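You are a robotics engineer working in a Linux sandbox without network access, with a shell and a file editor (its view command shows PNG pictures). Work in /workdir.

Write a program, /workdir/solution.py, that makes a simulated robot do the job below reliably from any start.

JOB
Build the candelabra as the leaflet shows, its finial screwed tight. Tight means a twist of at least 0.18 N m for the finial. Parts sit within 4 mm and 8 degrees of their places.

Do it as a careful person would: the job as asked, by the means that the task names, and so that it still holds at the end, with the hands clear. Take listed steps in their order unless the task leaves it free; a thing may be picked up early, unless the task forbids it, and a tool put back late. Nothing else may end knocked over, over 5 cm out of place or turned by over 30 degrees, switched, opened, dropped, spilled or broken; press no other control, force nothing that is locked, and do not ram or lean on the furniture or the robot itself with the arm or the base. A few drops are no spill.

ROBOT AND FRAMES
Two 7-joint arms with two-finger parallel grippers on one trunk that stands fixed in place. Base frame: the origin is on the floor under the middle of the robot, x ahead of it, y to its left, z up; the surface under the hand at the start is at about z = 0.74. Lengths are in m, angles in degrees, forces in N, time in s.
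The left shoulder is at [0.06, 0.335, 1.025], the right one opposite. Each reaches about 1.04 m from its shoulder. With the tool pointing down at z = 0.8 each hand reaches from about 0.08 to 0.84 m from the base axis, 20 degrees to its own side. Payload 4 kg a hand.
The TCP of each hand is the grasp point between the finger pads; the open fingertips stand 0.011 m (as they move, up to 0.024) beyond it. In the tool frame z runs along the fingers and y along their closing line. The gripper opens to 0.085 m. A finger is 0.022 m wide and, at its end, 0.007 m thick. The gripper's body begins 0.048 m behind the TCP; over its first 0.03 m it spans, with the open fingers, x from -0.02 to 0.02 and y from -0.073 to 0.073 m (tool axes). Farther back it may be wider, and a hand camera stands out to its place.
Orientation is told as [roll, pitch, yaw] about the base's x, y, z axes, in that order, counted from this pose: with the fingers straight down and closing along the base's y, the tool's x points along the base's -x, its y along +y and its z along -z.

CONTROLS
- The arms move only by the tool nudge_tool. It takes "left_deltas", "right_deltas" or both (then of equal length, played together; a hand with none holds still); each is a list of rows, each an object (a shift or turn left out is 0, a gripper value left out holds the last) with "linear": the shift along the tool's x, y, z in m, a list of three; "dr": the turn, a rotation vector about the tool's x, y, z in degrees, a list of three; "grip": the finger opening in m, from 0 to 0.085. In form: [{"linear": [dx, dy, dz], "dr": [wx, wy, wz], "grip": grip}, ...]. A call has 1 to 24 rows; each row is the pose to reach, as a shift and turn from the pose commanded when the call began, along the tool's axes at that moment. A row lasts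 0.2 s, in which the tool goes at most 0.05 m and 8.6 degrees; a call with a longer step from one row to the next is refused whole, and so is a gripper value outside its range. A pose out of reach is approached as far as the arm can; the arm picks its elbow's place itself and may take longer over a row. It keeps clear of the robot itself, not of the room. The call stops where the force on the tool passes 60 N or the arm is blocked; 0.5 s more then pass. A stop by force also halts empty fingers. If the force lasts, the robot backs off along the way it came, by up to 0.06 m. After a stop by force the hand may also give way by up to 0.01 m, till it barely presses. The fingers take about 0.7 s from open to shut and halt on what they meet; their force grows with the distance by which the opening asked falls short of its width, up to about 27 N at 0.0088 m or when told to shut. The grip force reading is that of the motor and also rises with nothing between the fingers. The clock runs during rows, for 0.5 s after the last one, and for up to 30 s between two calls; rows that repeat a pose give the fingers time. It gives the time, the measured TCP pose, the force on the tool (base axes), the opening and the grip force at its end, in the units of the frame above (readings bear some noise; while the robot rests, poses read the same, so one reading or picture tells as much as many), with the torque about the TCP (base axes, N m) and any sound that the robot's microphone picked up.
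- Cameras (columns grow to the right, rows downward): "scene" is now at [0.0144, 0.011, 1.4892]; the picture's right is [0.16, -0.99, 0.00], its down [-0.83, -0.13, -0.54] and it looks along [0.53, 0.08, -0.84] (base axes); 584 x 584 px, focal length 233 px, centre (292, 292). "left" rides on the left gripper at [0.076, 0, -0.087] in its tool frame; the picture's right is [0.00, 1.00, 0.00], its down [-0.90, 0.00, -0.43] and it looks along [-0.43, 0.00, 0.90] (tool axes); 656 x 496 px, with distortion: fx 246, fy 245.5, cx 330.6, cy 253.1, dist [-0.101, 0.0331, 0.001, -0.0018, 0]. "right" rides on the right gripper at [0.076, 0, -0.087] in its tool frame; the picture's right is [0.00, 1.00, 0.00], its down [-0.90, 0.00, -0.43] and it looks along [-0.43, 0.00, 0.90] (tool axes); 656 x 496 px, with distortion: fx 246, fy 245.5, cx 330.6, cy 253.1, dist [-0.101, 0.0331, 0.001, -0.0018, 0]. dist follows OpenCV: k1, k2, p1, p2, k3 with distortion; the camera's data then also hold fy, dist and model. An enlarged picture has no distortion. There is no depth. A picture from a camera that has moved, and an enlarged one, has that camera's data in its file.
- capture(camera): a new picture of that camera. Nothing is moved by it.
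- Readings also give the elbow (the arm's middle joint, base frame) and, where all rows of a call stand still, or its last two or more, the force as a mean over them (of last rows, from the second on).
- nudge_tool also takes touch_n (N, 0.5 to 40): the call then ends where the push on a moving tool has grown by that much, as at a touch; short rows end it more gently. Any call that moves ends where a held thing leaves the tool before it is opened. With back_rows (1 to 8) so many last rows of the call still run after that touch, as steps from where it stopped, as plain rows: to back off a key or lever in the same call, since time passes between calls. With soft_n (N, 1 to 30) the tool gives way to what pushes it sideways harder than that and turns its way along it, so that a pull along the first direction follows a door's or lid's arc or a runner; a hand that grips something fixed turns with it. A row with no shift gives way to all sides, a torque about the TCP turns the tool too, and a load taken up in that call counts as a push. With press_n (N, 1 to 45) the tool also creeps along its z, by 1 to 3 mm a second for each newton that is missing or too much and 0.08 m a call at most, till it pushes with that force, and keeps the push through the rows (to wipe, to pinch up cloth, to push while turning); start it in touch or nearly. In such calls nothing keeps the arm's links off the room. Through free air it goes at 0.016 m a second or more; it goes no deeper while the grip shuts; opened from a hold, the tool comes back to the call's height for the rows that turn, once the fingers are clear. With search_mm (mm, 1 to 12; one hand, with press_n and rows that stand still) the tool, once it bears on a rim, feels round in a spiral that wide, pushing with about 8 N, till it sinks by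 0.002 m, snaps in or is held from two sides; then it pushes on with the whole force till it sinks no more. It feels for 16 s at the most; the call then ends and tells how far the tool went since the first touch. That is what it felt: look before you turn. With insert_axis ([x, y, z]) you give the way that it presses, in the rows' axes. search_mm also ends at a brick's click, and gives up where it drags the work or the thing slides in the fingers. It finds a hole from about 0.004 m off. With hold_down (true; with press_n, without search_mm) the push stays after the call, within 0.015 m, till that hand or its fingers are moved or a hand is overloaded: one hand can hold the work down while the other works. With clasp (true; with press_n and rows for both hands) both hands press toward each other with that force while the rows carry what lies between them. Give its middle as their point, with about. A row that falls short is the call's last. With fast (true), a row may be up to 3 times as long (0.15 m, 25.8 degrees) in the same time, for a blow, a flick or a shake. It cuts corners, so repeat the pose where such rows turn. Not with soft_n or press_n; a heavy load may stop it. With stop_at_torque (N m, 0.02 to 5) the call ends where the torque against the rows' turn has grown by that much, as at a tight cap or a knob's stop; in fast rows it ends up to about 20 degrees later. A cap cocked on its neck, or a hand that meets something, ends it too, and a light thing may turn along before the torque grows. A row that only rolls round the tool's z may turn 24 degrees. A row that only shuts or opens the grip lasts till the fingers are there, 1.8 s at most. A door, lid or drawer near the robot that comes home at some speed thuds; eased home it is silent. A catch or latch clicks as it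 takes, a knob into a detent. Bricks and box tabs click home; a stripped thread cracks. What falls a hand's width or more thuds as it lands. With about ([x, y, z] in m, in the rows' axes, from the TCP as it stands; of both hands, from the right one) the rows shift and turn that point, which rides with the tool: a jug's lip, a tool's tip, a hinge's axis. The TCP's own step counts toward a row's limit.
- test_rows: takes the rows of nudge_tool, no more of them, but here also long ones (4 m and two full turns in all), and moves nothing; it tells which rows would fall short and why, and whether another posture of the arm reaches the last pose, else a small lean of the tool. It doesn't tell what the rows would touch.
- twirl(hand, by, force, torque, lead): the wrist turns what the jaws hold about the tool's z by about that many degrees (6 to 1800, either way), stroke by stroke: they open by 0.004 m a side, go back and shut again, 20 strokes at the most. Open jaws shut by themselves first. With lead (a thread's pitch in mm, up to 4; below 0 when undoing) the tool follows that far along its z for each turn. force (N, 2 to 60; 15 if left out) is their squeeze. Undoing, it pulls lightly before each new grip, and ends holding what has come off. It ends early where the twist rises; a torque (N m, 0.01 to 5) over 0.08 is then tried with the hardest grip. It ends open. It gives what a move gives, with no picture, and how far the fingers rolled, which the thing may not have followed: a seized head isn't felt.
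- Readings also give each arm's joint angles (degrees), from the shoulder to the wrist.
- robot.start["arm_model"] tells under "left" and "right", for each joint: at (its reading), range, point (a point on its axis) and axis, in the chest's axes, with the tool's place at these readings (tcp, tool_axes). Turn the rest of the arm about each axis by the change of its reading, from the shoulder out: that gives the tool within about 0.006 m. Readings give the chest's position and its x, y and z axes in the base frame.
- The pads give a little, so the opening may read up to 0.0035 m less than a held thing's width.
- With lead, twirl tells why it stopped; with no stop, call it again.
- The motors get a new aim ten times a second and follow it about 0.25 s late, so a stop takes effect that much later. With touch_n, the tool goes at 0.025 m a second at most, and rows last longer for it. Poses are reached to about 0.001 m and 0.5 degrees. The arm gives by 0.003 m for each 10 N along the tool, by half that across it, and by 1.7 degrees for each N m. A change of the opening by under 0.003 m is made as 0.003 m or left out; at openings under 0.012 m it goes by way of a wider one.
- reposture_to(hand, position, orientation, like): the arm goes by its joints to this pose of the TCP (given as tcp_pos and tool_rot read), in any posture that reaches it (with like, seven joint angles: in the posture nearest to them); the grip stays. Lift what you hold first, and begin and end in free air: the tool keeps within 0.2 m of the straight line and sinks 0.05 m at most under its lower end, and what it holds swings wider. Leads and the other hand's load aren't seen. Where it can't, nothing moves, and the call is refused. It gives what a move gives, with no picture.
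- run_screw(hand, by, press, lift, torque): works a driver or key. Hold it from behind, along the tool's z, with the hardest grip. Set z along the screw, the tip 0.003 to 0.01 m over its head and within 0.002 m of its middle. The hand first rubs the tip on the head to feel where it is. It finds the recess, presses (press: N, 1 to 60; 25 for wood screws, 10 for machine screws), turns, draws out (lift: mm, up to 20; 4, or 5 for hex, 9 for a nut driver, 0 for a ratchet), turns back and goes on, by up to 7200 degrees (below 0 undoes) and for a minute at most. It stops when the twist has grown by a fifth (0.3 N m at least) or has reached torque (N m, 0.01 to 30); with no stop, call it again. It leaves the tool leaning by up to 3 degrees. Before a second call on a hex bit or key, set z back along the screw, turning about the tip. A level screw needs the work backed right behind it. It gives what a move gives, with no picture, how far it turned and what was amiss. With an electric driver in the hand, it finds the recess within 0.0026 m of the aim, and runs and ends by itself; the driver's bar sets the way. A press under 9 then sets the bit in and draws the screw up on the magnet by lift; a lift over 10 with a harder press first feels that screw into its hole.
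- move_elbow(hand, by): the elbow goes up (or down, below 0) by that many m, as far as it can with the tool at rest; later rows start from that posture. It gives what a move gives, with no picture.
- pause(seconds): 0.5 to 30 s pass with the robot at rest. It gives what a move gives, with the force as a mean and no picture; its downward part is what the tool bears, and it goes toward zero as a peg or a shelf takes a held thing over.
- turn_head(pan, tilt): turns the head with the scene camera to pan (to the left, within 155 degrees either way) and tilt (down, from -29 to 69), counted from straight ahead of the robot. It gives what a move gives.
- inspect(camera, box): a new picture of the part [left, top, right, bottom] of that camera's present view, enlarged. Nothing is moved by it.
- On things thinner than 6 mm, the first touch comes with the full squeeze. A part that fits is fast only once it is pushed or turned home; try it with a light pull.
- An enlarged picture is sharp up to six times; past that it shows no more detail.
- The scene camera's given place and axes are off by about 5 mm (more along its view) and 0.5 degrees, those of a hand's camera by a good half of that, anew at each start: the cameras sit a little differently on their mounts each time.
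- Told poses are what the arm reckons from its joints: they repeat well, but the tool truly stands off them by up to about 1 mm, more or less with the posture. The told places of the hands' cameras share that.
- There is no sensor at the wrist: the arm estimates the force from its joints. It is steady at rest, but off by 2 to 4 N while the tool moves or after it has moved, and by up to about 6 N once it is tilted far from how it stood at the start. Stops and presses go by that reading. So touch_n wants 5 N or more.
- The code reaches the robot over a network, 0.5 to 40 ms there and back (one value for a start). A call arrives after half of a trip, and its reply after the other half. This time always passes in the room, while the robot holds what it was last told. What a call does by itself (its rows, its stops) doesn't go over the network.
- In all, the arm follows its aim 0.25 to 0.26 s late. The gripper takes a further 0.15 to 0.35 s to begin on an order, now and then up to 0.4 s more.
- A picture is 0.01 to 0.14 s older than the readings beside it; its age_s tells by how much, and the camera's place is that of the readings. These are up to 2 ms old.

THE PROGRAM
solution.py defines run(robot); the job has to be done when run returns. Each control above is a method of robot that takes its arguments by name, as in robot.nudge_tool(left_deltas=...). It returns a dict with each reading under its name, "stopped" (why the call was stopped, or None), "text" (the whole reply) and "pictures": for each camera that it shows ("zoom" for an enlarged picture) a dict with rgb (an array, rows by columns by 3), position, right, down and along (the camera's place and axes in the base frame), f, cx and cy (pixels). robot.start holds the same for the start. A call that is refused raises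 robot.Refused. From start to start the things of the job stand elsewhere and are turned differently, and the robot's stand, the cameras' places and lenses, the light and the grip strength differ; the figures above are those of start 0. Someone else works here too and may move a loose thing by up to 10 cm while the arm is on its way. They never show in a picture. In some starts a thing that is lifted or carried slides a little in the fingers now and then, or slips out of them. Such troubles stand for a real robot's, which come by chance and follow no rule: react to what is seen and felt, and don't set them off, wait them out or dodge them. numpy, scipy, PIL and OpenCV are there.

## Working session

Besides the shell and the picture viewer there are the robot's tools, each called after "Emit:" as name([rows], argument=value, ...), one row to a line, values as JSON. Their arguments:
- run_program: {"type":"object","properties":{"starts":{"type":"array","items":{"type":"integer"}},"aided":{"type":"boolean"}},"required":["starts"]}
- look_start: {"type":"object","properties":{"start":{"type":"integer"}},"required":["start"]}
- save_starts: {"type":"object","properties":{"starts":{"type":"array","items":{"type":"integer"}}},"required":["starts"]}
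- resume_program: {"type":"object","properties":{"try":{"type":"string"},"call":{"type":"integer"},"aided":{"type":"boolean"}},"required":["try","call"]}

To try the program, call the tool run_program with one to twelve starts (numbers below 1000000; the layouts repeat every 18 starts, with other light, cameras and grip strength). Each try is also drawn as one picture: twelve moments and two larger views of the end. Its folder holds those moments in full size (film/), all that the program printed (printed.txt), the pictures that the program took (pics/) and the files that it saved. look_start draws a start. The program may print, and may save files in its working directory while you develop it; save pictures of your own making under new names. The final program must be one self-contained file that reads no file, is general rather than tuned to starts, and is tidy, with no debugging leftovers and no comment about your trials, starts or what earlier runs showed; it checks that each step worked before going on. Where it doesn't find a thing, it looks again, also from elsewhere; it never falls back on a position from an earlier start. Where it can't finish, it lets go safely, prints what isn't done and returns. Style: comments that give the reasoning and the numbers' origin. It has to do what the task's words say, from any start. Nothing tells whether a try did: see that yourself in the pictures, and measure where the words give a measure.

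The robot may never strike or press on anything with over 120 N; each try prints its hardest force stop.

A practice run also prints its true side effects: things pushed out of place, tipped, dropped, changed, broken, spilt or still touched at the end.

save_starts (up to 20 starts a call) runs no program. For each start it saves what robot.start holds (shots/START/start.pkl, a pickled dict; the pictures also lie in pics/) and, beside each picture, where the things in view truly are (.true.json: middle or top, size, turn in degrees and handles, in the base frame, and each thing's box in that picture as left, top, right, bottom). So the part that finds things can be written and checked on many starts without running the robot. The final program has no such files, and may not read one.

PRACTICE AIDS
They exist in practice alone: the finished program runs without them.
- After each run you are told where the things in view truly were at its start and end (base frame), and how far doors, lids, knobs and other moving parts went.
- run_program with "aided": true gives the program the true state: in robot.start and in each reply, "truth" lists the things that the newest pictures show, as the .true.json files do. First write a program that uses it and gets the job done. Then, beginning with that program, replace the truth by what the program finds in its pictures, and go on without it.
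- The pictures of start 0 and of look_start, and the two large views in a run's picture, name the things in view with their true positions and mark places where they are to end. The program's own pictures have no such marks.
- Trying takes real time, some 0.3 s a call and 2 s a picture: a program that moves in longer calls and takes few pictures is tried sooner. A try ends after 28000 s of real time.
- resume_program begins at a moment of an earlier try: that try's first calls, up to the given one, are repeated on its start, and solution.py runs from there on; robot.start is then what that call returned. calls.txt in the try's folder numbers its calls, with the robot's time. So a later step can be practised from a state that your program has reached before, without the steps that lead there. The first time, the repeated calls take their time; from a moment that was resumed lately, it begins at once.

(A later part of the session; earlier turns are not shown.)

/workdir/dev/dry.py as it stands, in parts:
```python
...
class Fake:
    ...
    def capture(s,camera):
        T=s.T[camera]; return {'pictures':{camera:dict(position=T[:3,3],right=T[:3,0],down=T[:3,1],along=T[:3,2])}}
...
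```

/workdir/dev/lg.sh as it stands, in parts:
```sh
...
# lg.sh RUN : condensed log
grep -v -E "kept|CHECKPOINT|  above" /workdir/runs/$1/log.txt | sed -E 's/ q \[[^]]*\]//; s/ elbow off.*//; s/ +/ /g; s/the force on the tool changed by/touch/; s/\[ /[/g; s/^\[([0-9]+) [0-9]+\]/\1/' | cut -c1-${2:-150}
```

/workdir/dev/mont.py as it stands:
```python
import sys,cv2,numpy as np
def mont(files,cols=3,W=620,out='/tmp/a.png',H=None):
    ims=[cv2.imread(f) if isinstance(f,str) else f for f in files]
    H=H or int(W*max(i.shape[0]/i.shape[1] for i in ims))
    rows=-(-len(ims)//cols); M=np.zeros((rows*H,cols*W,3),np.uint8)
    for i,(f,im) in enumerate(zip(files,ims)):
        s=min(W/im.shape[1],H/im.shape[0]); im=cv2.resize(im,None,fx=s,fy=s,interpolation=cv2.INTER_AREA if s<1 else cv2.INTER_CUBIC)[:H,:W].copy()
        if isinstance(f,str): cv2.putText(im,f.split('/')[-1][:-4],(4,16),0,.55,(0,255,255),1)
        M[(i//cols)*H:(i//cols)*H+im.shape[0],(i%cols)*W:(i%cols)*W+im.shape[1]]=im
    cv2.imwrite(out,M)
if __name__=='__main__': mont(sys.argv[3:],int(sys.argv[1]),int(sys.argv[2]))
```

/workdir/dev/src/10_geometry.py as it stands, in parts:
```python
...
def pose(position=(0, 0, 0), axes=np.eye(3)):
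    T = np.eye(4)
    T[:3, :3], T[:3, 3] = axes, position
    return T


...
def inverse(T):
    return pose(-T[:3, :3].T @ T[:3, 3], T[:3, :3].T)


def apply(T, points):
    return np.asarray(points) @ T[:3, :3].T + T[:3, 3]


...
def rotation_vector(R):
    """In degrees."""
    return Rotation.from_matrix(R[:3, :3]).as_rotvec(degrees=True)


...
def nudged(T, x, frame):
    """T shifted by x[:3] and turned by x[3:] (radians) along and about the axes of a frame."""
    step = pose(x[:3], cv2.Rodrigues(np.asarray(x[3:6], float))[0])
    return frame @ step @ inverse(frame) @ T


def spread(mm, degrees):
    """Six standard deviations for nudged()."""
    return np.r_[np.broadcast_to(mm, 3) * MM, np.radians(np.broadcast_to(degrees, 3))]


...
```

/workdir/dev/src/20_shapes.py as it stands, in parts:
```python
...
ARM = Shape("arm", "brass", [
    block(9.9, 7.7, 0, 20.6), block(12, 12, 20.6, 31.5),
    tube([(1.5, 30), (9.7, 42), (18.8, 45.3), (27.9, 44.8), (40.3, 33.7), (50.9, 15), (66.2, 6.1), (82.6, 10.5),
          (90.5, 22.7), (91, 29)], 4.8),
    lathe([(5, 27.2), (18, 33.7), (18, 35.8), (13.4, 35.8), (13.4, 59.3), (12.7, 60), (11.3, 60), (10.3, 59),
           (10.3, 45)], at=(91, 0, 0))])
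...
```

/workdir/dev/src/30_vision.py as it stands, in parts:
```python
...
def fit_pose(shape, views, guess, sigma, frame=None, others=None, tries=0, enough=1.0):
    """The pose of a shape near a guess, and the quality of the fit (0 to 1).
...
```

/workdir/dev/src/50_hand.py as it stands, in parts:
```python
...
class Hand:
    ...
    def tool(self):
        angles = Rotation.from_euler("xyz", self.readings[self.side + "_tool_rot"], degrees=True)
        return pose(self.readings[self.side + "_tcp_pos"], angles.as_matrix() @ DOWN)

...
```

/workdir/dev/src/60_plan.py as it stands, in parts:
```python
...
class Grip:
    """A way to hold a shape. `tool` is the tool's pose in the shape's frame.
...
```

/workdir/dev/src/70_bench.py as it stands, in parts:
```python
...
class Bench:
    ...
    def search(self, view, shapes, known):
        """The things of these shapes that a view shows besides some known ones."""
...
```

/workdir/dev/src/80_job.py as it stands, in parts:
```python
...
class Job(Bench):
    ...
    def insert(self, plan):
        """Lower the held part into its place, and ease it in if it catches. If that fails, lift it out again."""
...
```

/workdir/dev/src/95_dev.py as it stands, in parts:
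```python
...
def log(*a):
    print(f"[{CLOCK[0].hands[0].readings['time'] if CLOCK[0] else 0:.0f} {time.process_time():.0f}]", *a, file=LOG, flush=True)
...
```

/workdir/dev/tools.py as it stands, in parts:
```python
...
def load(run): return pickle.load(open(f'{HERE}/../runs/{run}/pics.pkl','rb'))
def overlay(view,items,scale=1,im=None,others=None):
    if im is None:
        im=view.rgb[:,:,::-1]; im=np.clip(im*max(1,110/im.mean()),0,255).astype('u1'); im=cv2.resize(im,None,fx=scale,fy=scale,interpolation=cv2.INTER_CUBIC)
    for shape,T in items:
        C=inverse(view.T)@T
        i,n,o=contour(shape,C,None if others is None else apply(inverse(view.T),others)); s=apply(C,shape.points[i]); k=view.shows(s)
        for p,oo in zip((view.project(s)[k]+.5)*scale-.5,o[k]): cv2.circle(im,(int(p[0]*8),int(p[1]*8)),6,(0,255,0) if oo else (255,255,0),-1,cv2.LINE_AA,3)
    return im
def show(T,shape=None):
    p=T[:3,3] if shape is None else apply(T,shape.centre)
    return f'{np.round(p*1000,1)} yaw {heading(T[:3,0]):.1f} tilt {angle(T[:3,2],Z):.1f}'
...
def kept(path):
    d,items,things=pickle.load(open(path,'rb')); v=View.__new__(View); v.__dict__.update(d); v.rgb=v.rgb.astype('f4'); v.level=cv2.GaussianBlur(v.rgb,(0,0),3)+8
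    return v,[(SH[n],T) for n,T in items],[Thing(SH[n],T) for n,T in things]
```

Emit:
run_program(starts=[22,28,29,32,33,34,35,36])

```text
start 22: the program ran to its end; ended at 1071 s after 595 calls; force stops 0; side effects: none; picture: runs/021_start22/film.png
truly, at the start (base frame, m): candelabra foot middle [0.697, -0.01, 0.814], turned 1.0 degrees; crystal ball middle [0.412, 0.12, 0.765], turned -84.0 degrees; arm hub middle [0.527, -0.163, 0.753], turned 88.0 degrees; candle arm middle [0.515, -0.103, 0.753], turned 158.0 degrees; drip dish middle [0.495, 0.415, 0.749], turned -144.0 degrees; taper candle middle [0.328, 0.251, 0.81], turned -72.0 degrees; candle arm middle [0.354, -0.142, 0.768], turned -85.0 degrees; drip dish middle [0.547, 0.057, 0.749], turned 137.0 degrees; taper candle middle [0.383, 0.268, 0.81], turned -72.0 degrees; candle arm middle [0.623, -0.418, 0.768], turned 69.0 degrees; drip dish middle [0.756, 0.184, 0.749], turned -36.0 degrees; taper candle middle [0.438, 0.286, 0.81], turned -72.0 degrees; candle arm middle [0.362, -0.007, 0.753], turned -20.0 degrees; drip dish middle [0.618, 0.241, 0.749], turned -59.0 degrees; taper candle middle [0.493, 0.304, 0.81], turned -72.0 degrees; finial middle [0.604, 0.394, 0.753], turned -138.0 degrees
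truly, at the end (base frame, m): candelabra foot middle [0.636, -0.045, 0.814], turned 1.0 degrees; crystal ball middle [0.636, -0.045, 0.825], turned -45.0 degrees; arm hub middle [0.636, -0.045, 0.863], turned 55.0 degrees; candle arm middle [0.677, 0.014, 0.885], turned 55.0 degrees; drip dish middle [0.726, -0.108, 0.898], turned -113.0 degrees; taper candle middle [0.572, -0.137, 0.958], turned -116.0 degrees; candle arm middle [0.595, -0.103, 0.885], turned -125.0 degrees; drip dish middle [0.7, 0.046, 0.898], turned 129.0 degrees; taper candle middle [0.728, -0.109, 0.958], turned -131.0 degrees; candle arm middle [0.694, -0.086, 0.885], turned -35.0 degrees; drip dish middle [0.545, 0.02, 0.898], turned -56.0 degrees; taper candle middle [0.702, 0.047, 0.958], turned 155.0 degrees; candle arm middle [0.578, -0.004, 0.885], turned 145.0 degrees; drip dish middle [0.573, -0.136, 0.898], turned -74.0 degrees; taper candle middle [0.544, 0.02, 0.958], turned -97.0 degrees; finial middle [0.636, -0.045, 0.906], turned -144.0 degrees
Looking again: the left hand didn't arrive: stopped in row 3 (left hand): the held thing left the tool; the commanded pose is now the measured one
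The candelabra is built.

start 28: the program ran to its end; ended at 975 s after 562 calls; force stops 0; side effects: none; picture: runs/021_start28/film.png
truly, at the start (base frame, m): candelabra foot middle [0.491, -0.033, 0.814], turned -98.0 degrees; crystal ball middle [0.515, 0.142, 0.765], turned 42.0 degrees; arm hub middle [0.816, 0.204, 0.753], turned 146.0 degrees; candle arm middle [0.328, -0.231, 0.769], turned 166.0 degrees; drip dish middle [0.565, 0.238, 0.749], turned 126.0 degrees; taper candle middle [0.425, 0.362, 0.81], turned -90.0 degrees; candle arm middle [0.427, -0.245, 0.778], turned -92.0 degrees; drip dish middle [0.337, 0.194, 0.749], turned 78.0 degrees; taper candle middle [0.483, 0.362, 0.81], turned -90.0 degrees; candle arm middle [0.336, -0.114, 0.768], turned 152.0 degrees; drip dish middle [0.623, -0.028, 0.749], turned 160.0 degrees; taper candle middle [0.541, 0.362, 0.81], turned -90.0 degrees; candle arm middle [0.637, -0.31, 0.768], turned 85.0 degrees; drip dish middle [0.703, 0.123, 0.749], turned -53.0 degrees; taper candle middle [0.599, 0.362, 0.81], turned -90.0 degrees; finial middle [0.413, 0.204, 0.753], turned -119.0 degrees
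truly, at the end (base frame, m): candelabra foot middle [0.491, -0.033, 0.814], turned -98.0 degrees; crystal ball middle [0.491, -0.034, 0.825], turned -15.0 degrees; arm hub middle [0.491, -0.034, 0.863], turned 150.0 degrees; candle arm middle [0.553, -0.069, 0.885], turned -30.0 degrees; drip dish middle [0.395, 0.022, 0.898], turned 90.0 degrees; taper candle middle [0.434, -0.131, 0.958], turned -138.0 degrees; candle arm middle [0.455, -0.095, 0.885], turned -120.0 degrees; drip dish middle [0.588, -0.089, 0.898], turned 35.0 degrees; taper candle middle [0.548, 0.063, 0.958], turned -112.0 degrees; candle arm middle [0.429, 0.002, 0.885], turned 150.0 degrees; drip dish middle [0.547, 0.062, 0.898], turned 166.0 degrees; taper candle middle [0.393, 0.023, 0.958], turned -133.0 degrees; candle arm middle [0.527, 0.028, 0.885], turned 60.0 degrees; drip dish middle [0.435, -0.13, 0.898], turned -76.0 degrees; taper candle middle [0.589, -0.089, 0.958], turned -114.0 degrees; finial middle [0.491, -0.033, 0.906], turned -158.0 degrees
Looking again: the fingers didn't close on the dish
Looking again: the right hand didn't arrive: stopped in row 2 (right hand): the held thing left the tool; the commanded pose is now the measured one
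Looking again: the right hand didn't arrive: stopped in row 1 (right hand): the held thing left the tool; the commanded pose is now the measured one
The candelabra is built.

start 29: the program ran to its end; ended at 855 s after 481 calls; force stops 0; side effects: none; picture: runs/021_start29/film.png
truly, at the start (base frame, m): candelabra foot middle [0.579, 0.073, 0.814], turned 126.0 degrees; crystal ball middle [0.432, 0.173, 0.765], turned -169.0 degrees; arm hub middle [0.504, 0.31, 0.753], turned 102.0 degrees; candle arm middle [0.352, -0.156, 0.768], turned -107.0 degrees; drip dish middle [0.409, 0.368, 0.749], turned 71.0 degrees; taper candle middle [0.425, 0.46, 0.81], turned -90.0 degrees; candle arm middle [0.389, 0.06, 0.768], turned 132.0 degrees; drip dish middle [0.423, 0.554, 0.749], turned 115.0 degrees; taper candle middle [0.483, 0.46, 0.81], turned -90.0 degrees; candle arm middle [0.468, -0.181, 0.777], turned 155.0 degrees; drip dish middle [0.682, 0.337, 0.749], turned -30.0 degrees; taper candle middle [0.541, 0.46, 0.81], turned -90.0 degrees; candle arm middle [0.655, -0.15, 0.769], turned -1.0 degrees; drip dish middle [0.573, 0.578, 0.749], turned -49.0 degrees; taper candle middle [0.599, 0.46, 0.81], turned -90.0 degrees; finial middle [0.635, 0.225, 0.753], turned 124.0 degrees
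truly, at the end (base frame, m): candelabra foot middle [0.579, 0.072, 0.814], turned 126.0 degrees; crystal ball middle [0.579, 0.072, 0.825], turned -135.0 degrees; arm hub middle [0.579, 0.072, 0.863], turned 119.0 degrees; candle arm middle [0.615, 0.01, 0.885], turned -60.0 degrees; drip dish middle [0.525, 0.169, 0.898], turned 58.0 degrees; taper candle middle [0.635, -0.026, 0.958], turned -145.0 degrees; candle arm middle [0.544, 0.134, 0.885], turned 119.0 degrees; drip dish middle [0.634, -0.025, 0.898], turned -76.0 degrees; taper candle middle [0.677, 0.128, 0.958], turned -169.0 degrees; candle arm middle [0.517, 0.037, 0.885], turned -151.0 degrees; drip dish middle [0.483, 0.017, 0.898], turned -67.0 degrees; taper candle middle [0.524, 0.17, 0.958], turned -120.0 degrees; candle arm middle [0.642, 0.107, 0.885], turned 30.0 degrees; drip dish middle [0.677, 0.127, 0.898], turned -91.0 degrees; taper candle middle [0.481, 0.017, 0.958], turned -144.0 degrees; finial middle [0.579, 0.072, 0.906], turned -50.0 degrees
Looking again: the fingers didn't close on the finial
The candelabra is built.

start 32: the program ran to its end; ended at 1029 s after 567 calls; force stops 0; side effects: none; picture: runs/021_start32/film.png
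truly, at the start (base frame, m): candelabra foot middle [0.567, 0.099, 0.814], turned -136.0 degrees; crystal ball middle [0.483, 0.325, 0.765], turned 23.0 degrees; arm hub middle [0.609, 0.313, 0.753], turned -85.0 degrees; candle arm middle [0.493, -0.226, 0.769], turned -107.0 degrees; drip dish middle [0.429, 0.429, 0.749], turned -84.0 degrees; taper candle middle [0.515, 0.487, 0.81], turned -90.0 degrees; candle arm middle [0.56, -0.122, 0.778], turned -86.0 degrees; drip dish middle [0.576, 0.402, 0.749], turned -104.0 degrees; taper candle middle [0.573, 0.487, 0.81], turned -90.0 degrees; candle arm middle [0.668, -0.168, 0.772], turned 45.0 degrees; drip dish middle [0.694, 0.374, 0.749], turned -21.0 degrees; taper candle middle [0.631, 0.486, 0.81], turned -90.0 degrees; candle arm middle [0.78, 0.115, 0.768], turned -56.0 degrees; drip dish middle [0.7, 0.279, 0.749], turned -79.0 degrees; taper candle middle [0.689, 0.486, 0.81], turned -90.0 degrees; finial middle [0.771, 0.223, 0.753], turned -77.0 degrees
truly, at the end (base frame, m): candelabra foot middle [0.568, 0.1, 0.814], turned -137.0 degrees; crystal ball middle [0.567, 0.1, 0.825], turned 75.0 degrees; arm hub middle [0.567, 0.1, 0.863], turned -70.0 degrees; candle arm middle [0.542, 0.167, 0.885], turned 110.0 degrees; drip dish middle [0.606, -0.005, 0.898], turned -117.0 degrees; taper candle middle [0.672, 0.141, 0.958], turned -127.0 degrees; candle arm middle [0.634, 0.125, 0.885], turned 20.0 degrees; drip dish middle [0.464, 0.062, 0.898], turned -145.0 degrees; taper candle middle [0.461, 0.061, 0.958], turned -142.0 degrees; candle arm middle [0.592, 0.033, 0.885], turned -70.0 degrees; drip dish middle [0.672, 0.139, 0.898], turned -42.0 degrees; taper candle middle [0.528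, 0.206, 0.958], turned -113.0 degrees; candle arm middle [0.5, 0.075, 0.885], turned -160.0 degrees; drip dish middle [0.529, 0.204, 0.898], turned -92.0 degrees; taper candle middle [0.606, -0.006, 0.958], turned -120.0 degrees; finial middle [0.568, 0.1, 0.906], turned -139.0 degrees
Looking again: the left hand didn't arrive: it fell short
The candelabra is built.

start 33: the program ran to its end; ended at 889 s after 492 calls; force stops 0; side effects: none; picture: runs/021_start33/film.png
truly, at the start (base frame, m): candelabra foot middle [0.612, 0.04, 0.814], turned -67.0 degrees; crystal ball middle [0.527, 0.197, 0.765], turned -100.0 degrees; arm hub middle [0.686, 0.214, 0.753], turned -151.0 degrees; candle arm middle [0.444, 0.058, 0.768], turned -67.0 degrees; drip dish middle [0.706, 0.494, 0.749], turned 171.0 degrees; taper candle middle [0.475, 0.41, 0.81], turned -90.0 degrees; candle arm middle [0.428, -0.257, 0.769], turned -166.0 degrees; drip dish middle [0.423, 0.269, 0.749], turned -99.0 degrees; taper candle middle [0.533, 0.41, 0.81], turned -90.0 degrees; candle arm middle [0.724, -0.132, 0.768], turned -93.0 degrees; drip dish middle [0.793, 0.116, 0.749], turned -119.0 degrees; taper candle middle [0.591, 0.41, 0.81], turned -90.0 degrees; candle arm middle [0.584, -0.245, 0.773], turned -167.0 degrees; drip dish middle [0.657, 0.313, 0.749], turned -28.0 degrees; taper candle middle [0.649, 0.41, 0.81], turned -90.0 degrees; finial middle [0.791, 0.427, 0.753], turned -83.0 degrees
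truly, at the end (base frame, m): candelabra foot middle [0.612, 0.04, 0.814], turned -67.0 degrees; crystal ball middle [0.612, 0.04, 0.825], turned -75.0 degrees; arm hub middle [0.613, 0.04, 0.863], turned -145.0 degrees; candle arm middle [0.555, -0.001, 0.885], turned -145.0 degrees; drip dish middle [0.676, -0.051, 0.898], turned 135.0 degrees; taper candle middle [0.678, -0.052, 0.958], turned -97.0 degrees; candle arm middle [0.671, 0.081, 0.885], turned 35.0 degrees; drip dish middle [0.704, 0.103, 0.898], turned -126.0 degrees; taper candle middle [0.705, 0.105, 0.958], turned -178.0 degrees; candle arm middle [0.654, -0.019, 0.885], turned -55.0 degrees; drip dish middle [0.521, -0.025, 0.898], turned -145.0 degrees; taper candle middle [0.521, -0.025, 0.958], turned -132.0 degrees; candle arm middle [0.572, 0.098, 0.885], turned 125.0 degrees; drip dish middle [0.548, 0.131, 0.898], turned -57.0 degrees; taper candle middle [0.547, 0.132, 0.958], turned -123.0 degrees; finial middle [0.612, 0.04, 0.906], turned -125.0 degrees
Looking again: the left hand didn't arrive: stopped in row 7 (left hand): the held thing left the tool; the commanded pose is now the measured one
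The candelabra is built.

start 34: the program ran to its end; ended at 877 s after 493 calls; force stops 0; side effects: none; picture: runs/021_start34/film.png
truly, at the start (base frame, m): candelabra foot middle [0.544, -0.022, 0.814], turned -99.0 degrees; crystal ball middle [0.495, 0.434, 0.765], turned -88.0 degrees; arm hub middle [0.552, 0.167, 0.753], turned 14.0 degrees; candle arm middle [0.456, -0.398, 0.768], turned -29.0 degrees; drip dish middle [0.41, 0.257, 0.749], turned -79.0 degrees; taper candle middle [0.419, 0.352, 0.81], turned -92.0 degrees; candle arm middle [0.697, -0.174, 0.768], turned 91.0 degrees; drip dish middle [0.673, 0.478, 0.749], turned 13.0 degrees; taper candle middle [0.477, 0.35, 0.81], turned -92.0 degrees; candle arm middle [0.54, -0.305, 0.753], turned 165.0 degrees; drip dish middle [0.66, 0.25, 0.749], turned -28.0 degrees; taper candle middle [0.535, 0.348, 0.81], turned -92.0 degrees; candle arm middle [0.731, 0.106, 0.768], turned 149.0 degrees; drip dish middle [0.772, 0.347, 0.749], turned 174.0 degrees; taper candle middle [0.593, 0.345, 0.81], turned -92.0 degrees; finial middle [0.414, -0.022, 0.753], turned -28.0 degrees
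truly, at the end (base frame, m): candelabra foot middle [0.544, -0.021, 0.814], turned -99.0 degrees; crystal ball middle [0.544, -0.022, 0.825], turned -105.0 degrees; arm hub middle [0.544, -0.021, 0.863], turned -40.0 degrees; candle arm middle [0.598, -0.067, 0.885], turned -40.0 degrees; drip dish middle [0.629, -0.092, 0.898], turned -116.0 degrees; taper candle middle [0.63, -0.094, 0.958], turned -99.0 degrees; candle arm middle [0.489, 0.025, 0.885], turned 140.0 degrees; drip dish middle [0.473, -0.106, 0.898], turned -42.0 degrees; taper candle middle [0.618, 0.064, 0.958], turned -64.0 degrees; candle arm middle [0.498, -0.076, 0.885], turned -130.0 degrees; drip dish middle [0.458, 0.05, 0.898], turned -59.0 degrees; taper candle middle [0.457, 0.052, 0.958], turned -122.0 degrees; candle arm middle [0.59, 0.033, 0.885], turned 50.0 degrees; drip dish middle [0.616, 0.063, 0.899], turned 140.0 degrees; taper candle middle [0.471, -0.108, 0.958], turned -144.0 degrees; finial middle [0.544, -0.021, 0.906], turned -80.0 degrees
Looking again: the fingers didn't close on the dish
The candelabra is built.

start 35: the program ran to its end; ended at 1506 s after 529 calls; force stops 0; side effects: none; picture: runs/021_start35/film.png
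truly, at the start (base frame, m): candelabra foot middle [0.498, 0.071, 0.814], turned -93.0 degrees; crystal ball middle [0.71, 0.11, 0.765], turned 24.0 degrees; arm hub middle [0.424, 0.196, 0.753], turned -84.0 degrees; candle arm middle [0.643, -0.091, 0.768], turned 91.0 degrees; drip dish middle [0.323, 0.276, 0.749], turned 171.0 degrees; taper candle middle [0.459, 0.407, 0.81], turned -92.0 degrees; candle arm middle [0.35, -0.239, 0.777], turned 25.0 degrees; drip dish middle [0.581, 0.293, 0.749], turned -63.0 degrees; taper candle middle [0.517, 0.405, 0.81], turned -92.0 degrees; candle arm middle [0.531, -0.087, 0.768], turned 0.0 degrees; drip dish middle [0.338, 0.39, 0.749], turned -83.0 degrees; taper candle middle [0.575, 0.402, 0.81], turned -92.0 degrees; candle arm middle [0.379, -0.036, 0.768], turned -91.0 degrees; drip dish middle [0.7, 0.232, 0.749], turned 179.0 degrees; taper candle middle [0.633, 0.4, 0.81], turned -92.0 degrees; finial middle [0.606, 0.197, 0.753], turned 174.0 degrees
truly, at the end (base frame, m): candelabra foot middle [0.498, 0.071, 0.814], turned -93.0 degrees; crystal ball middle [0.499, 0.071, 0.825], turned 14.0 degrees; arm hub middle [0.498, 0.071, 0.863], turned -82.0 degrees; candle arm middle [0.428, 0.061, 0.885], turned -172.0 degrees; drip dish middle [0.323, 0.276, 0.749], turned 171.0 degrees; taper candle middle [0.459, 0.407, 0.81], turned -92.0 degrees; candle arm middle [0.475, 0.232, 0.765], turned -84.0 degrees; drip dish middle [0.581, 0.293, 0.749], turned -63.0 degrees; taper candle middle [0.517, 0.405, 0.81], turned -92.0 degrees; candle arm middle [0.521, -0.42, 0.768], turned -75.0 degrees; drip dish middle [0.338, 0.39, 0.749], turned -83.0 degrees; taper candle middle [0.575, 0.402, 0.81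], turned -92.0 degrees; candle arm middle [0.509, 0.001, 0.885], turned -82.0 degrees; drip dish middle [0.7, 0.232, 0.749], turned 179.0 degrees; taper candle middle [0.633, 0.4, 0.81], turned -92.0 degrees; finial middle [0.498, 0.071, 0.906], turned -156.0 degrees
Looking again: the arm isn't seen sitting in its place
Looking again: no arm can be taken
Looking again: no arm can be taken
Looking again: no arm can be taken
Looking again: no arm can be taken
Looking again: no arm can be taken
Looking again: no arm can be taken
Looking again: no arm can be taken
Looking again: no arm can be taken
Looking again: no arm can be taken
Looking again: no arm can be taken
Not done: place the arm, place the arm, place the dish, place the dish, place the dish, place the dish, place the candle, place the candle, place the candle, place the candle.

start 36: the program ran to its end; ended at 759 s after 421 calls; force stops 0; side effects: none; picture: runs/021_start36/film.png
truly, at the start (base frame, m): candelabra foot middle [0.481, 0.051, 0.814], turned -47.0 degrees; crystal ball middle [0.274, 0.256, 0.765], turned 175.0 degrees; arm hub middle [0.487, 0.223, 0.753], turned 113.0 degrees; candle arm middle [0.396, -0.322, 0.768], turned 93.0 degrees; drip dish middle [0.281, 0.381, 0.749], turned -126.0 degrees; taper candle middle [0.324, 0.462, 0.81], turned -89.0 degrees; candle arm middle [0.309, 0.011, 0.768], turned 88.0 degrees; drip dish middle [0.351, 0.277, 0.749], turned -100.0 degrees; taper candle middle [0.382, 0.463, 0.81], turned -89.0 degrees; candle arm middle [0.562, -0.238, 0.768], turned 2.0 degrees; drip dish middle [0.459, 0.578, 0.749], turned 148.0 degrees; taper candle middle [0.44, 0.464, 0.81], turned -89.0 degrees; candle arm middle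 [0.66, 0.158, 0.768], turned 118.0 degrees; drip dish middle [0.41, 0.374, 0.749], turned -12.0 degrees; taper candle middle [0.498, 0.465, 0.81], turned -89.0 degrees; finial middle [0.6, 0.308, 0.753], turned -134.0 degrees
truly, at the end (base frame, m): candelabra foot middle [0.482, 0.051, 0.814], turned -47.0 degrees; crystal ball middle [0.482, 0.051, 0.825], turned 166.0 degrees; arm hub middle [0.482, 0.051, 0.863], turned 130.0 degrees; candle arm middle [0.528, -0.004, 0.885], turned -50.0 degrees; drip dish middle [0.554, -0.035, 0.898], turned -172.0 degrees; taper candle middle [0.409, 0.138, 0.958], turned -143.0 degrees; candle arm middle [0.436, 0.106, 0.885], turned 130.0 degrees; drip dish middle [0.41, 0.137, 0.898], turned -109.0 degrees; taper candle middle [0.395, -0.021, 0.958], turned -153.0 degrees; candle arm middle [0.427, 0.006, 0.885], turned -140.0 degrees; drip dish middle [0.397, -0.021, 0.898], turned 80.0 degrees; taper candle middle [0.554, -0.036, 0.958], turned -144.0 degrees; candle arm middle [0.537, 0.097, 0.885], turned 40.0 degrees; drip dish middle [0.567, 0.123, 0.898], turned -28.0 degrees; taper candle middle [0.568, 0.125, 0.958], turned -121.0 degrees; finial middle [0.482, 0.051, 0.906], turned -154.0 degrees
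The candelabra is built.
```

```bash
cd /workdir; grep -v CHECKPOINT runs/021_start35/log.txt | sed -E 's/ q \[[^]]*\]//; s/ elbow off.*//; s/ +/ /g; s/^\[([0-9]+) [0-9]+\]/\1/' > /tmp/l; n=$(grep -n TROUBLE /tmp/l | head -1 | cut -d: -f1); sed -n "$((n-16)),$((n+42))p" /tmp/l | grep -v -E "above|found (leaf|rack|block|cand|dish)" | cut -c1-130
```

```text
561 base hub [ 1.8 -0.1 -0. ] 0.0 at [0.4992 0.0711 0.85 ] q 0.63
561 kept 33 over_hub
563 correcting [ 0.8 2.9 -0.6] 0.3
566 lowered [-0.6 2.1 6.9] the force on the tool changed b [-0.3, 3.8, -0.3] roll -94
568 ROCKED 0 [0.3 2.3 6.1]
570 PRESSED [0.5 2.3 5.8]
572 ROCKED 0.0015 [0.8 2. 5.4]
573 PRESSED [1.5 1.8 4.2]
575 ROCKED 0.0025 [1. 2. 3.7]
577 PRESSED [1.4 2.9 1.6]
579 ROCKED 0 [0.8 3. 1.4]
580 PRESSED [0.8 3.4 0.7]
584 correcting [-1.3 -2.8 -3.2] 0.1
586 seated arm [-4. 0.7 -0.9] 1.2 q 0.12 
586 kept 34 seated_arm
586 TROUBLE the arm isn't seen sitting in its place
592 correcting [ 2.3 -0.3 4. ] 0.2
594 kept 35 head
594 foot still? [-0.4 -0.6 -0.6] 0.5
609 base foot [ 0.1 -1.2 0. ] 0.0 at [0.4993 0.0699 0.74 ] q 0.68
609 kept 36 over_foot
609 turn 0.37 0.2
609 seated arm [-0.3 0.7 0. ] 0.8 q 0.56 
609 kept 37 seated_arm
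609 seated arm [ 0.3 -0.2 -0.8] 0.2 q 0.55 
609 kept 38 seated_arm
609 seated arm [2.4 0.5 1.5] 2.5 q 0.13 
609 kept 39 seated_arm
642 seated arm [1. 0.4 0.9] 1.4 q 0.09 
642 kept 40 seated_arm
642 seated finial [ 0.2 0.3 -1.9] 0.4 q 0.57 
642 kept 41 seated_finial
642 seated arm [-0.2 0.3 0.7] 0.6 q 0.04 (empty)
642 kept 42 seated_arm
642 seated arm [2.4 0.6 1.4] 2.5 q 0.13 (empty)
642 kept 43 seated_arm
642 found arm [([0.532, -0.42, 0.758], 0.47)]
679 kept 44 sweep
679 found arm [([0.521, -0.42, 0.77], 0.26)]
679 TROUBLE no arm can be taken
711 kept 45 head
711 foot still? [-0.5 0.4 -0.6] 0.51
720 correcting [3.7 2.1 0.1] 0.4
727 base foot [0.3 0.5 0. ] 0.0 at [0.4995 0.0704 0.74 ] q 0.7
727 kept 46 over_foot
727 turn 0.5 0.0
727 seated arm [-0.2 0.7 0.4] 0.6 q 0.57 
727 kept 47 seated_arm
727 seated arm [ 0.8 -0.2 0.2] 0.3 q 0.56 
727 kept 48 seated_arm
```

```bash
cd /workdir; R=runs/021_start35; python3 dev/mont.py 3 520 $R/k033_over_hub.jpg $R/k034_seated_arm.jpg $R/k035_head.jpg $R/k039_seated_arm.jpg $R/k044_sweep.jpg $R/k045_head.jpg; sed -n "$(( $(grep -n TROUBLE /tmp/l | head -1 | cut -d: -f1) - 26 )),+10p" /tmp/l | cut -c1-140; grep -E "found arm" /tmp/l | cut -c1-120 | head -8
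```

```text
527 seated arm [ 1. 0.5 -1.1] 0.9 q 0.63 
527 kept 31 seated_arm
534 plan arm left tilt 18 20 roll -104 -81 open 0.028 0.028 cost 0.88 to [0.494 0.092 0.856] True rise 0.016
544 locate arm [-5.7 4.7 -2.2] at [ 0.3544 -0.2373 0.7599] tilt 1.5 q 0.53 merit 0.42
544 kept 32 look_arm
544 plan arm left tilt 21 20 roll -108 -81 open 0.028 0.028 cost 0.3 to [0.494 0.092 0.856] True rise 0.016
550 gripped 0.0095 roll -107
558 in hand arm [-8.6 -0.3 -4.3] 8.7 q 0.53
558 SLID 4.7 8.7
561 in hand arm [5.5 0.2 2. ] 2.2 q 0.55
561 base hub [ 1.8 -0.1 -0. ] 0.0 at [0.4992 0.0711 0.85 ] q 0.63
16 found arm [([0.381, -0.027, 0.759], 0.56), ([0.356, -0.232, 0.762], 0.54), ([0.644, -0.078, 0.761], 0.51), ([0.532, -
642 found arm [([0.532, -0.42, 0.758], 0.47)]
679 found arm [([0.521, -0.42, 0.77], 0.26)]
727 found arm [([0.532, -0.42, 0.758], 0.47)]
767 found arm [([0.522, -0.42, 0.77], 0.23)]
816 found arm [([0.531, -0.419, 0.759], 0.47)]
856 found arm [([0.522, -0.42, 0.769], 0.25)]
905 found arm [([0.531, -0.419, 0.759], 0.48)]
```

View /tmp/a.png

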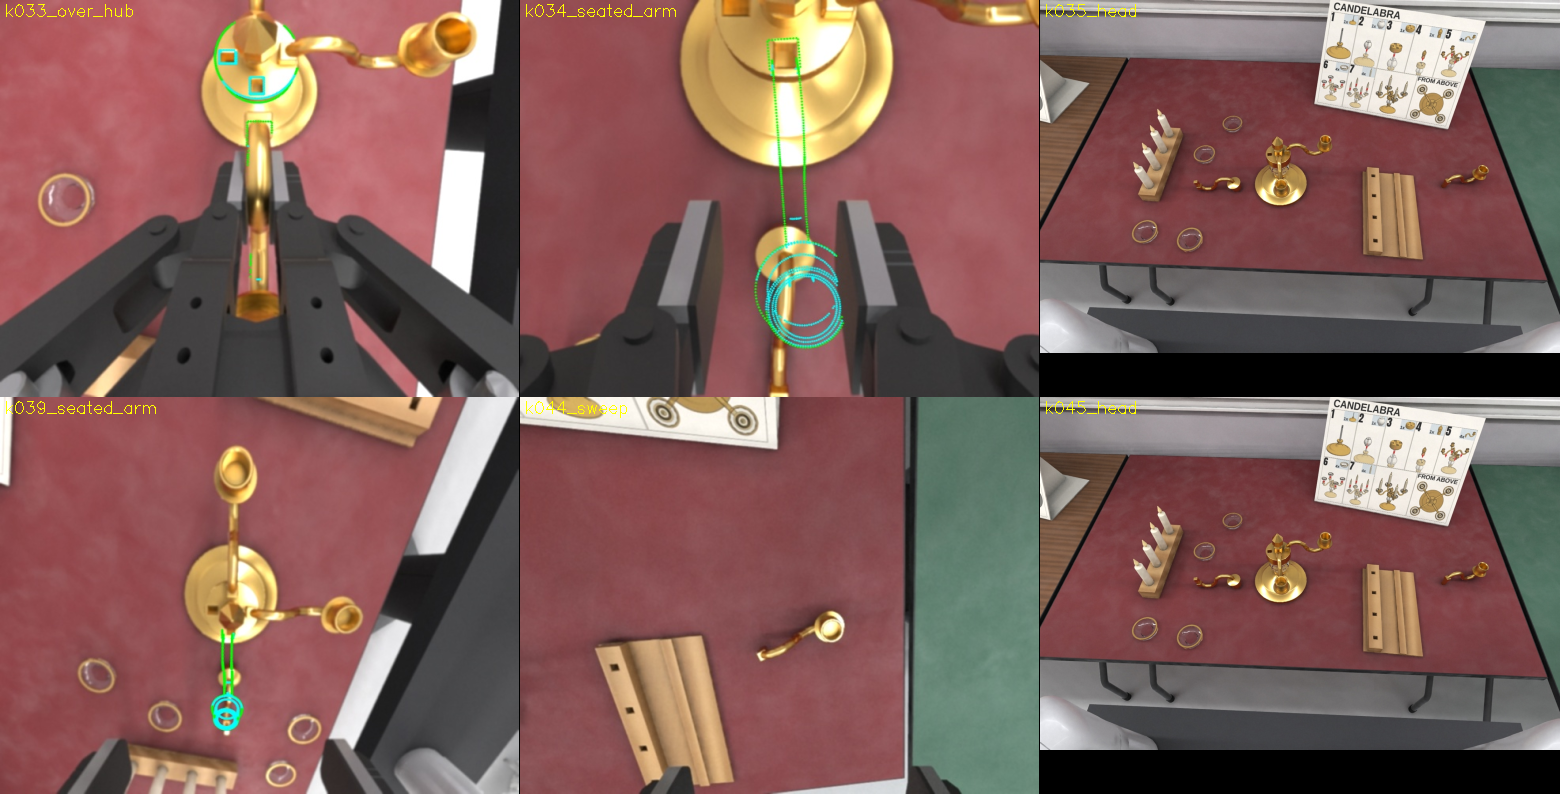

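```bash
cd /workdir; cat > dev/h1.py <<'E'
import sys; sys.path.insert(0,'dev')
from tools import *
v,items,things=kept('runs/021_start35/k033_over_hub.pkl'); T0=items[1][1]
hold=inverse(v.tool)@T0; print(np.round(hold,3))
G=Grip((23,0,45),Y,20,8,9.6,0); T1=v.tool@inverse(G.tool); fr=v.tool@pose(Z*0.008); ims=[]
for d in range(-40,41,8):
    g=nudged(T1,np.r_[0,0,0,0,np.radians(d),0],fr)
    T,q=fit_pose(ARM,[v],g,spread((4,.8,4),(.7,2,.1)),fr,tries=16)
    rel=inverse(G.tool@np.eye(4))@inverse(T)@v.tool
    h=inverse(v.tool)@T@G.tool
    print(d,round(q,2),np.round(rotation_vector(h),1),np.round((apply(h,Z*.008)-Z*.008)*1e3,1),'peg',np.round((T-T0)[:3,3]*1e3,1))
    if d in(-24,-8,8,24): ims.append(overlay(v,[(ARM,T)],2)[180:760,440:800])
cv2.imwrite('/tmp/a.png',np.hstack(ims)); print(v.size)
E
python3 dev/h1.py; grep -n "" runs/021_start35/calls.txt | awk 'NR>185 && NR<225' | cut -c1-70 | paste - - | column -t -s $'\t' | head -22
```

```text
[[-0.895 -0.001  0.445  0.003]
 [-0.007  1.    -0.011 -0.   ]
 [-0.445 -0.013 -0.895  0.056]
 [ 0.     0.     0.     1.   ]]
-40 0.51 [ -0.8 -39.7   0.3] [ 0.  -0.8  2.3] peg [ -4.   27.8 -11.9]
-32 0.52 [  0.  -31.3   0. ] [ 2.5 -0.9 -1.3] peg [-2.1 20.  -7.6]
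-24 0.54 [  0.2 -25.   -0. ] [ 3.7 -0.8 -0.8] peg [-1.  13.3 -6.7]
-16 0.6 [ -0. -15.   0.] [ 3.7 -0.5  2.2] peg [ 0.   3.4 -7. ]
-8 0.57 [-0.1 -9.1  0. ] [ 2.8 -0.6  0.1] peg [ 0.5  0.6 -3.4]
0 0.45 [ 0.3 -0.8  0.1] [ 4.3 -0.2  2. ] peg [ 1.7 -7.9 -0.7]
8 0.41 [-0.9  7.4 -0. ] [ 3.6 -0.4 -2.2] peg [  1.1 -11.    7.3]
16 0.4 [-1.  14.5 -0.2] [ 4.1 -0.1  0.3] peg [  1.8 -16.9   9.9]
24 0.39 [ 1.4 25.1  0.3] [ 4.6 -0.4 -4.9] peg [  4.4 -19.8  22.4]
32 0.37 [ 1.2 31.5  0.4] [ 3.8 -0.4 -4.3] peg [  4.4 -21.8  26.5]
40 0.35 [ 1.1 36.9  0.4] [-1.6 -0.5 -3.4] peg [  4.  -19.3  27.6]
[656 502]bash: column: command not found
```

View /tmp/a.png

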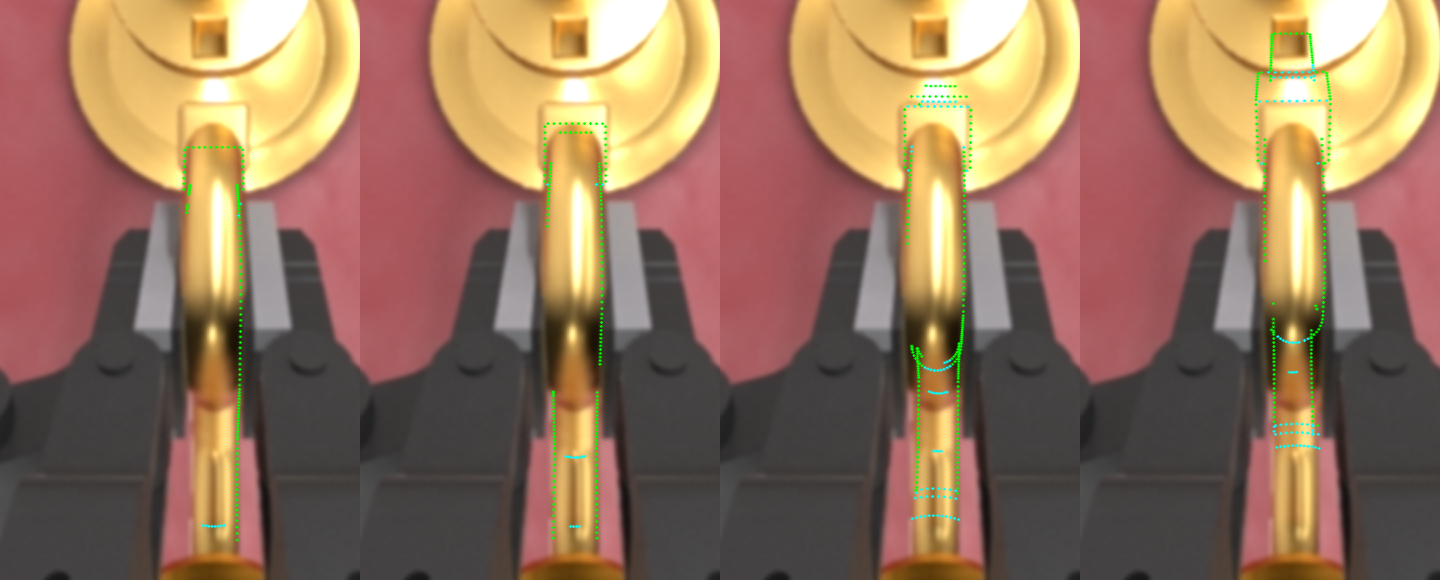

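```bash
cd /workdir; cat > dev/h2.py <<'E'
import glob,re,collections,numpy as np
D=collections.defaultdict(list)
for f in sorted(glob.glob('runs/018_*/log.txt')+glob.glob('runs/02*/log.txt')):
    w=None
    for l in open(f):
        m=re.search(r'gripped ([\d.]+)',l)
        if m: w=float(m.group(1))
        m=re.search(r'in hand (\w+) \[(.*)\] ([\d.]+) q ([\d.]+)',l)
        if m:
            v=np.array(m.group(2).split(),float); k=m.group(1)+('-arch' if m.group(1)=='arm' and w<0.015 else '')
            D[k].append((v,float(m.group(3)),float(m.group(4)),f[5:8]+'/'+f[14:16]))
for k,v in D.items():
    V=np.array([x[0] for x in v]); A=np.array([x[1] for x in v])
    print(k,len(v),'med',np.round(np.median(V,0),1),'mad',np.round(1.48*np.median(abs(V-np.median(V,0)),0),1),'ang',np.percentile(A,[50,90]).round(1),'q',np.percentile([x[2] for x in v],[5,50]).round(2))
    print('    ',' '.join(f"{x[3]}:{x[0][0]:.0f},{x[0][2]:.0f},{x[1]:.0f}°q{x[2]*100:.0f}" for x in v if np.linalg.norm(x[0])>3.5 or x[1]>3.5))
E
python3 dev/h2.py; grep -h -B3 "left the tool" runs/02*/log.txt | grep -E "gripped|in hand|plan" | cut -c1-60 | head -12
```

```text
ball 19 med [-0.3  0.1  0.9] mad [0.6 0.4 0.6] ang [0.3 0.7] q [0.52 0.61]
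     
hub 19 med [-0.2 -0.1  0.1] mad [0.6 0.3 0.3] ang [0.7 0.9] q [0.48 0.62]
     
finial 47 med [-0.3 -0.1  0.3] mad [0.9 0.6 0.9] ang [0.7 1.8] q [0.58 0.77]
     020/25:2,3,0°q80
arm-arch 95 med [-0.4 -0.1 -0.4] mad [1.2 0.6 1.5] ang [1.2 3.5] q [0.52 0.62]
     018/21:1,-2,4°q61 020/24:2,-5,2°q61 020/24:-0,4,3°q50 020/24:-6,-0,3°q50 020/25:2,-2,5°q67 020/27:-0,-4,1°q56 020/30:-5,0,3°q60 020/30:2,-0,4°q56 020/30:-4,5,0°q61 020/30:3,-4,6°q67 021/22:-0,-5,4°q67 021/32:-4,4,2°q51 021/32:1,-6,4°q54 021/32:3,-10,10°q58 021/32:-3,2,2°q56 021/32:4,-3,4°q64 021/32:2,-3,2°q54 021/32:0,-4,2°q50 021/33:-1,-4,1°q55 021/35:1,-2,4°q66 021/35:-9,-4,9°q53 021/35:6,2,2°q55
arm 15 med [-0.4  0.  -1.2] mad [1.2 1.  1.2] ang [0.7 0.9] q [0.55 0.61]
     020/25:-2,-3,0°q68 020/27:-7,0,4°q61
dish 86 med [-0.3  0.   0.8] mad [0.6 0.6 0.8] ang [0.5 0.8] q [0.61 0.71]
     018/19:0,-0,4°q72 018/20:-2,-5,6°q7 021/29:1,-4,3°q63
candle 76 med [-0.8  0.   0.8] mad [1.  0.6 1.6] ang [0.9 1.6] q [0.63 0.71]
     018/21:-0,4,1°q76 020/22:-4,-3,5°q90 020/22:-4,-3,4°q96 020/23:-2,3,0°q63 020/24:-3,3,0°q68 020/30:-3,4,1°q62 021/28:-1,4,1°q72 021/32:-3,2,1°q73 021/33:-3,2,1°q65 021/36:-3,2,2°q63
[509 53] plan arm left tilt 34 58 roll -37 -107 open 0.045 0
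[516 53]   gripped 0.0259 q [60.6, 67.3, -3.8, 52.4, 33.1, 8
[485 60] plan arm right tilt 22 20 roll 86 105 open 0.028 0.
[490 60]   gripped 0.01 q [13.6, 72.1, -28.1, 37.2, 5.1, 68.
[226 46] plan finial left tilt 32 57 roll -126 -28 open 0.04
[233 46]   gripped 0.0257 q [-38.9, 70.0, -41.8, 61.6, 10.1,
[659 86] plan dish right tilt 0 1 roll 3 3 open 0.077 0.077 
[665 86]   gripped 0.0575 q [53.5, 56.8, -17.5, 72.0, 18.2, 
[716 108] plan dish right tilt 0 0 roll 56 55 open 0.077 0.0
[723 108]   gripped 0.058 q [47.6, 57.3, -28.3, 75.7, 29.6, 
[118 28] plan hub left tilt 0 0 roll 86 110 open 0.078 0.078
[126 28]   gripped 0.0595 q [7.1, 60.6, -7.4, 59.3, 7.2, 60.
```

```bash
cd /workdir; grep -E " (54[4-9]|55[0-9]|56[0-6])(\.[0-9]+)? ?s" runs/021_start35/calls.txt | cut -c1-60 | head -24; head -3 runs/021_start35/calls.txt | cut -c1-100; python3 -c "
import json;d=json.load(open('shots/0/pics/000_scene.true.json'));print(json.dumps(d)[:900])" 2>/dev/null || ls shots/0 shots/0/pics
```

```text
236 544.1 s pause
237 544.1 s inspect
238 545.5 s test_rows
239 546.6 s nudge_tool
240 549.1 s nudge_tool
241 550.4 s nudge_tool
242 551.3 s nudge_tool
243 552.2 s nudge_tool
244 552.5 s test_rows
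245 556.7 s nudge_tool
246 557.7 s pause
247 557.7 s inspect
248 558.3 s test_rows
249 558.4 s test_rows
250 560.0 s nudge_tool
251 561.0 s pause
252 561.0 s inspect
253 562.9 s nudge_tool
254 563.6 s nudge_tool
255 566.1 s nudge_tool
1 0.1 s capture
2 0.1 s capture
3 4.8 s nudge_tool
{"time_s": 0.0, "things": [{"name": "candelabra foot", "centre": [0.481, 0.051, 0.814], "size": [0.14, 0.14, 0.148], "yaw": -47.0, "tilt": 0, "foot_top_z": [0.74, 0.888], "box": [280, 269, 318, 310]}, {"name": "crystal ball", "centre": [0.274, 0.256, 0.765], "size": [0.05, 0.05, 0.05], "yaw": 175.0, "tilt": 0, "foot_top_z": [0.74, 0.79], "box": [221, 327, 237, 342]}, {"name": "arm hub", "centre": [0.487, 0.223, 0.753], "size": [0.06, 0.06, 0.026], "yaw": 113.0, "tilt": 0, "foot_top_z": [0.74, 0.766], "box": [246, 276, 263, 292]}, {"name": "candle arm", "centre": [0.396, -0.322, 0.768], "size": [0.115, 0.036, 0.06], "yaw": 93.0, "tilt": 3, "foot_top_z": [0.735, 0.8], "box": [389, 317, 424, 331]}, {"name": "drip dish", "centre": [0.281, 0.381, 0.749], "size": [0.059, 0.059, 0.017], "yaw": -126.0, "tilt": 0, "foot_top_z": [0.74, 0.757], "box": [185, 320, 204, 337]}, {"name": "taper candle",
```

```bash
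cd /workdir; cat > solution.py <<'E'
def run(robot):
    r=robot.capture(camera="left")
    print(r["left_tcp_pos"] if "left_tcp_pos" in r else robot.start.get("left_tcp_pos"))
    for t in r["truth"]:
        if "arm" in t["name"]: print(t["name"],t["centre"],t["yaw"],t["tilt"])
    robot.inspect(camera="left",box=[260,230,400,370])
    robot.inspect(camera="left",box=[230,290,430,490])
    robot.capture(camera="scene")
    robot.inspect(camera="scene",box=[210,170,350,310])
E
python3 - <<'E'
import sys; sys.path.insert(0,'/workdir/dev')
from tools import *
v,items,things=kept('/workdir/runs/021_start35/k033_over_hub.pkl'); print('believed',show(items[1][1],ARM)); G=Grip((23,0,45),Y,20,8,9.6,0); print('nominal',show(v.tool@inverse(G.tool),ARM))
v,items,things=kept('/workdir/runs/021_start35/k032_look_arm.pkl'); print('before',show(items[0][1],ARM))
E
```

```text
believed [480.9 176.3 927. ] yaw 98.3 tilt 2.2
nominal [480.4 175.2 920.4] yaw 98.6 tilt 8.6
before [ 354.4 -237.3  759.9] yaw 25.1 tilt 1.5
```

Emit:
resume_program(try="021_start35", call=252, aided=true)

```text
start 35: the program ran to its end; ended at 561 s after 5 calls; force stops 0; side effects: cd arm1 is still touched; picture: runs/022_start35/film.png
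truly, at the start (base frame, m): candelabra foot middle [0.498, 0.071, 0.814], turned -93.0 degrees; crystal ball middle [0.71, 0.11, 0.765], turned 24.0 degrees; arm hub middle [0.424, 0.196, 0.753], turned -84.0 degrees; candle arm middle [0.643, -0.091, 0.768], turned 91.0 degrees; drip dish middle [0.323, 0.276, 0.749], turned 171.0 degrees; taper candle middle [0.459, 0.407, 0.81], turned -92.0 degrees; candle arm middle [0.35, -0.239, 0.777], turned 25.0 degrees; drip dish middle [0.581, 0.293, 0.749], turned -63.0 degrees; taper candle middle [0.517, 0.405, 0.81], turned -92.0 degrees; candle arm middle [0.531, -0.087, 0.768], turned 0.0 degrees; drip dish middle [0.338, 0.39, 0.749], turned -83.0 degrees; taper candle middle [0.575, 0.402, 0.81], turned -92.0 degrees; candle arm middle [0.379, -0.036, 0.768], turned -91.0 degrees; drip dish middle [0.7, 0.232, 0.749], turned 179.0 degrees; taper candle middle [0.633, 0.4, 0.81], turned -92.0 degrees; finial middle [0.606, 0.197, 0.753], turned 174.0 degrees
truly, at the end (base frame, m): candelabra foot middle [0.498, 0.071, 0.814], turned -93.0 degrees; crystal ball middle [0.499, 0.071, 0.825], turned 14.0 degrees; arm hub middle [0.498, 0.071, 0.863], turned -81.0 degrees; candle arm middle [0.427, 0.06, 0.885], turned -171.0 degrees; drip dish middle [0.323, 0.276, 0.749], turned 171.0 degrees; taper candle middle [0.459, 0.407, 0.81], turned -92.0 degrees; candle arm middle [0.48, 0.172, 0.937], turned 99.0 degrees; drip dish middle [0.581, 0.293, 0.749], turned -63.0 degrees; taper candle middle [0.517, 0.405, 0.81], turned -92.0 degrees; candle arm middle [0.521, -0.42, 0.768], turned -75.0 degrees; drip dish middle [0.338, 0.39, 0.749], turned -83.0 degrees; taper candle middle [0.575, 0.402, 0.81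], turned -92.0 degrees; candle arm middle [0.509, 0.001, 0.885], turned -81.0 degrees; drip dish middle [0.7, 0.232, 0.749], turned 179.0 degrees; taper candle middle [0.633, 0.4, 0.81], turned -92.0 degrees; finial middle [0.498, 0.071, 0.906], turned -156.0 degrees
[0.4836, 0.1534, 0.9465]
arm hub [0.498, 0.071, 0.863] -81.0 0
candle arm [0.427, 0.06, 0.885] -171.0 1
candle arm [0.48, 0.172, 0.937] 99.0 6
candle arm [0.521, -0.42, 0.768] -75.0 3
candle arm [0.509, 0.001, 0.885] -81.0 1
```

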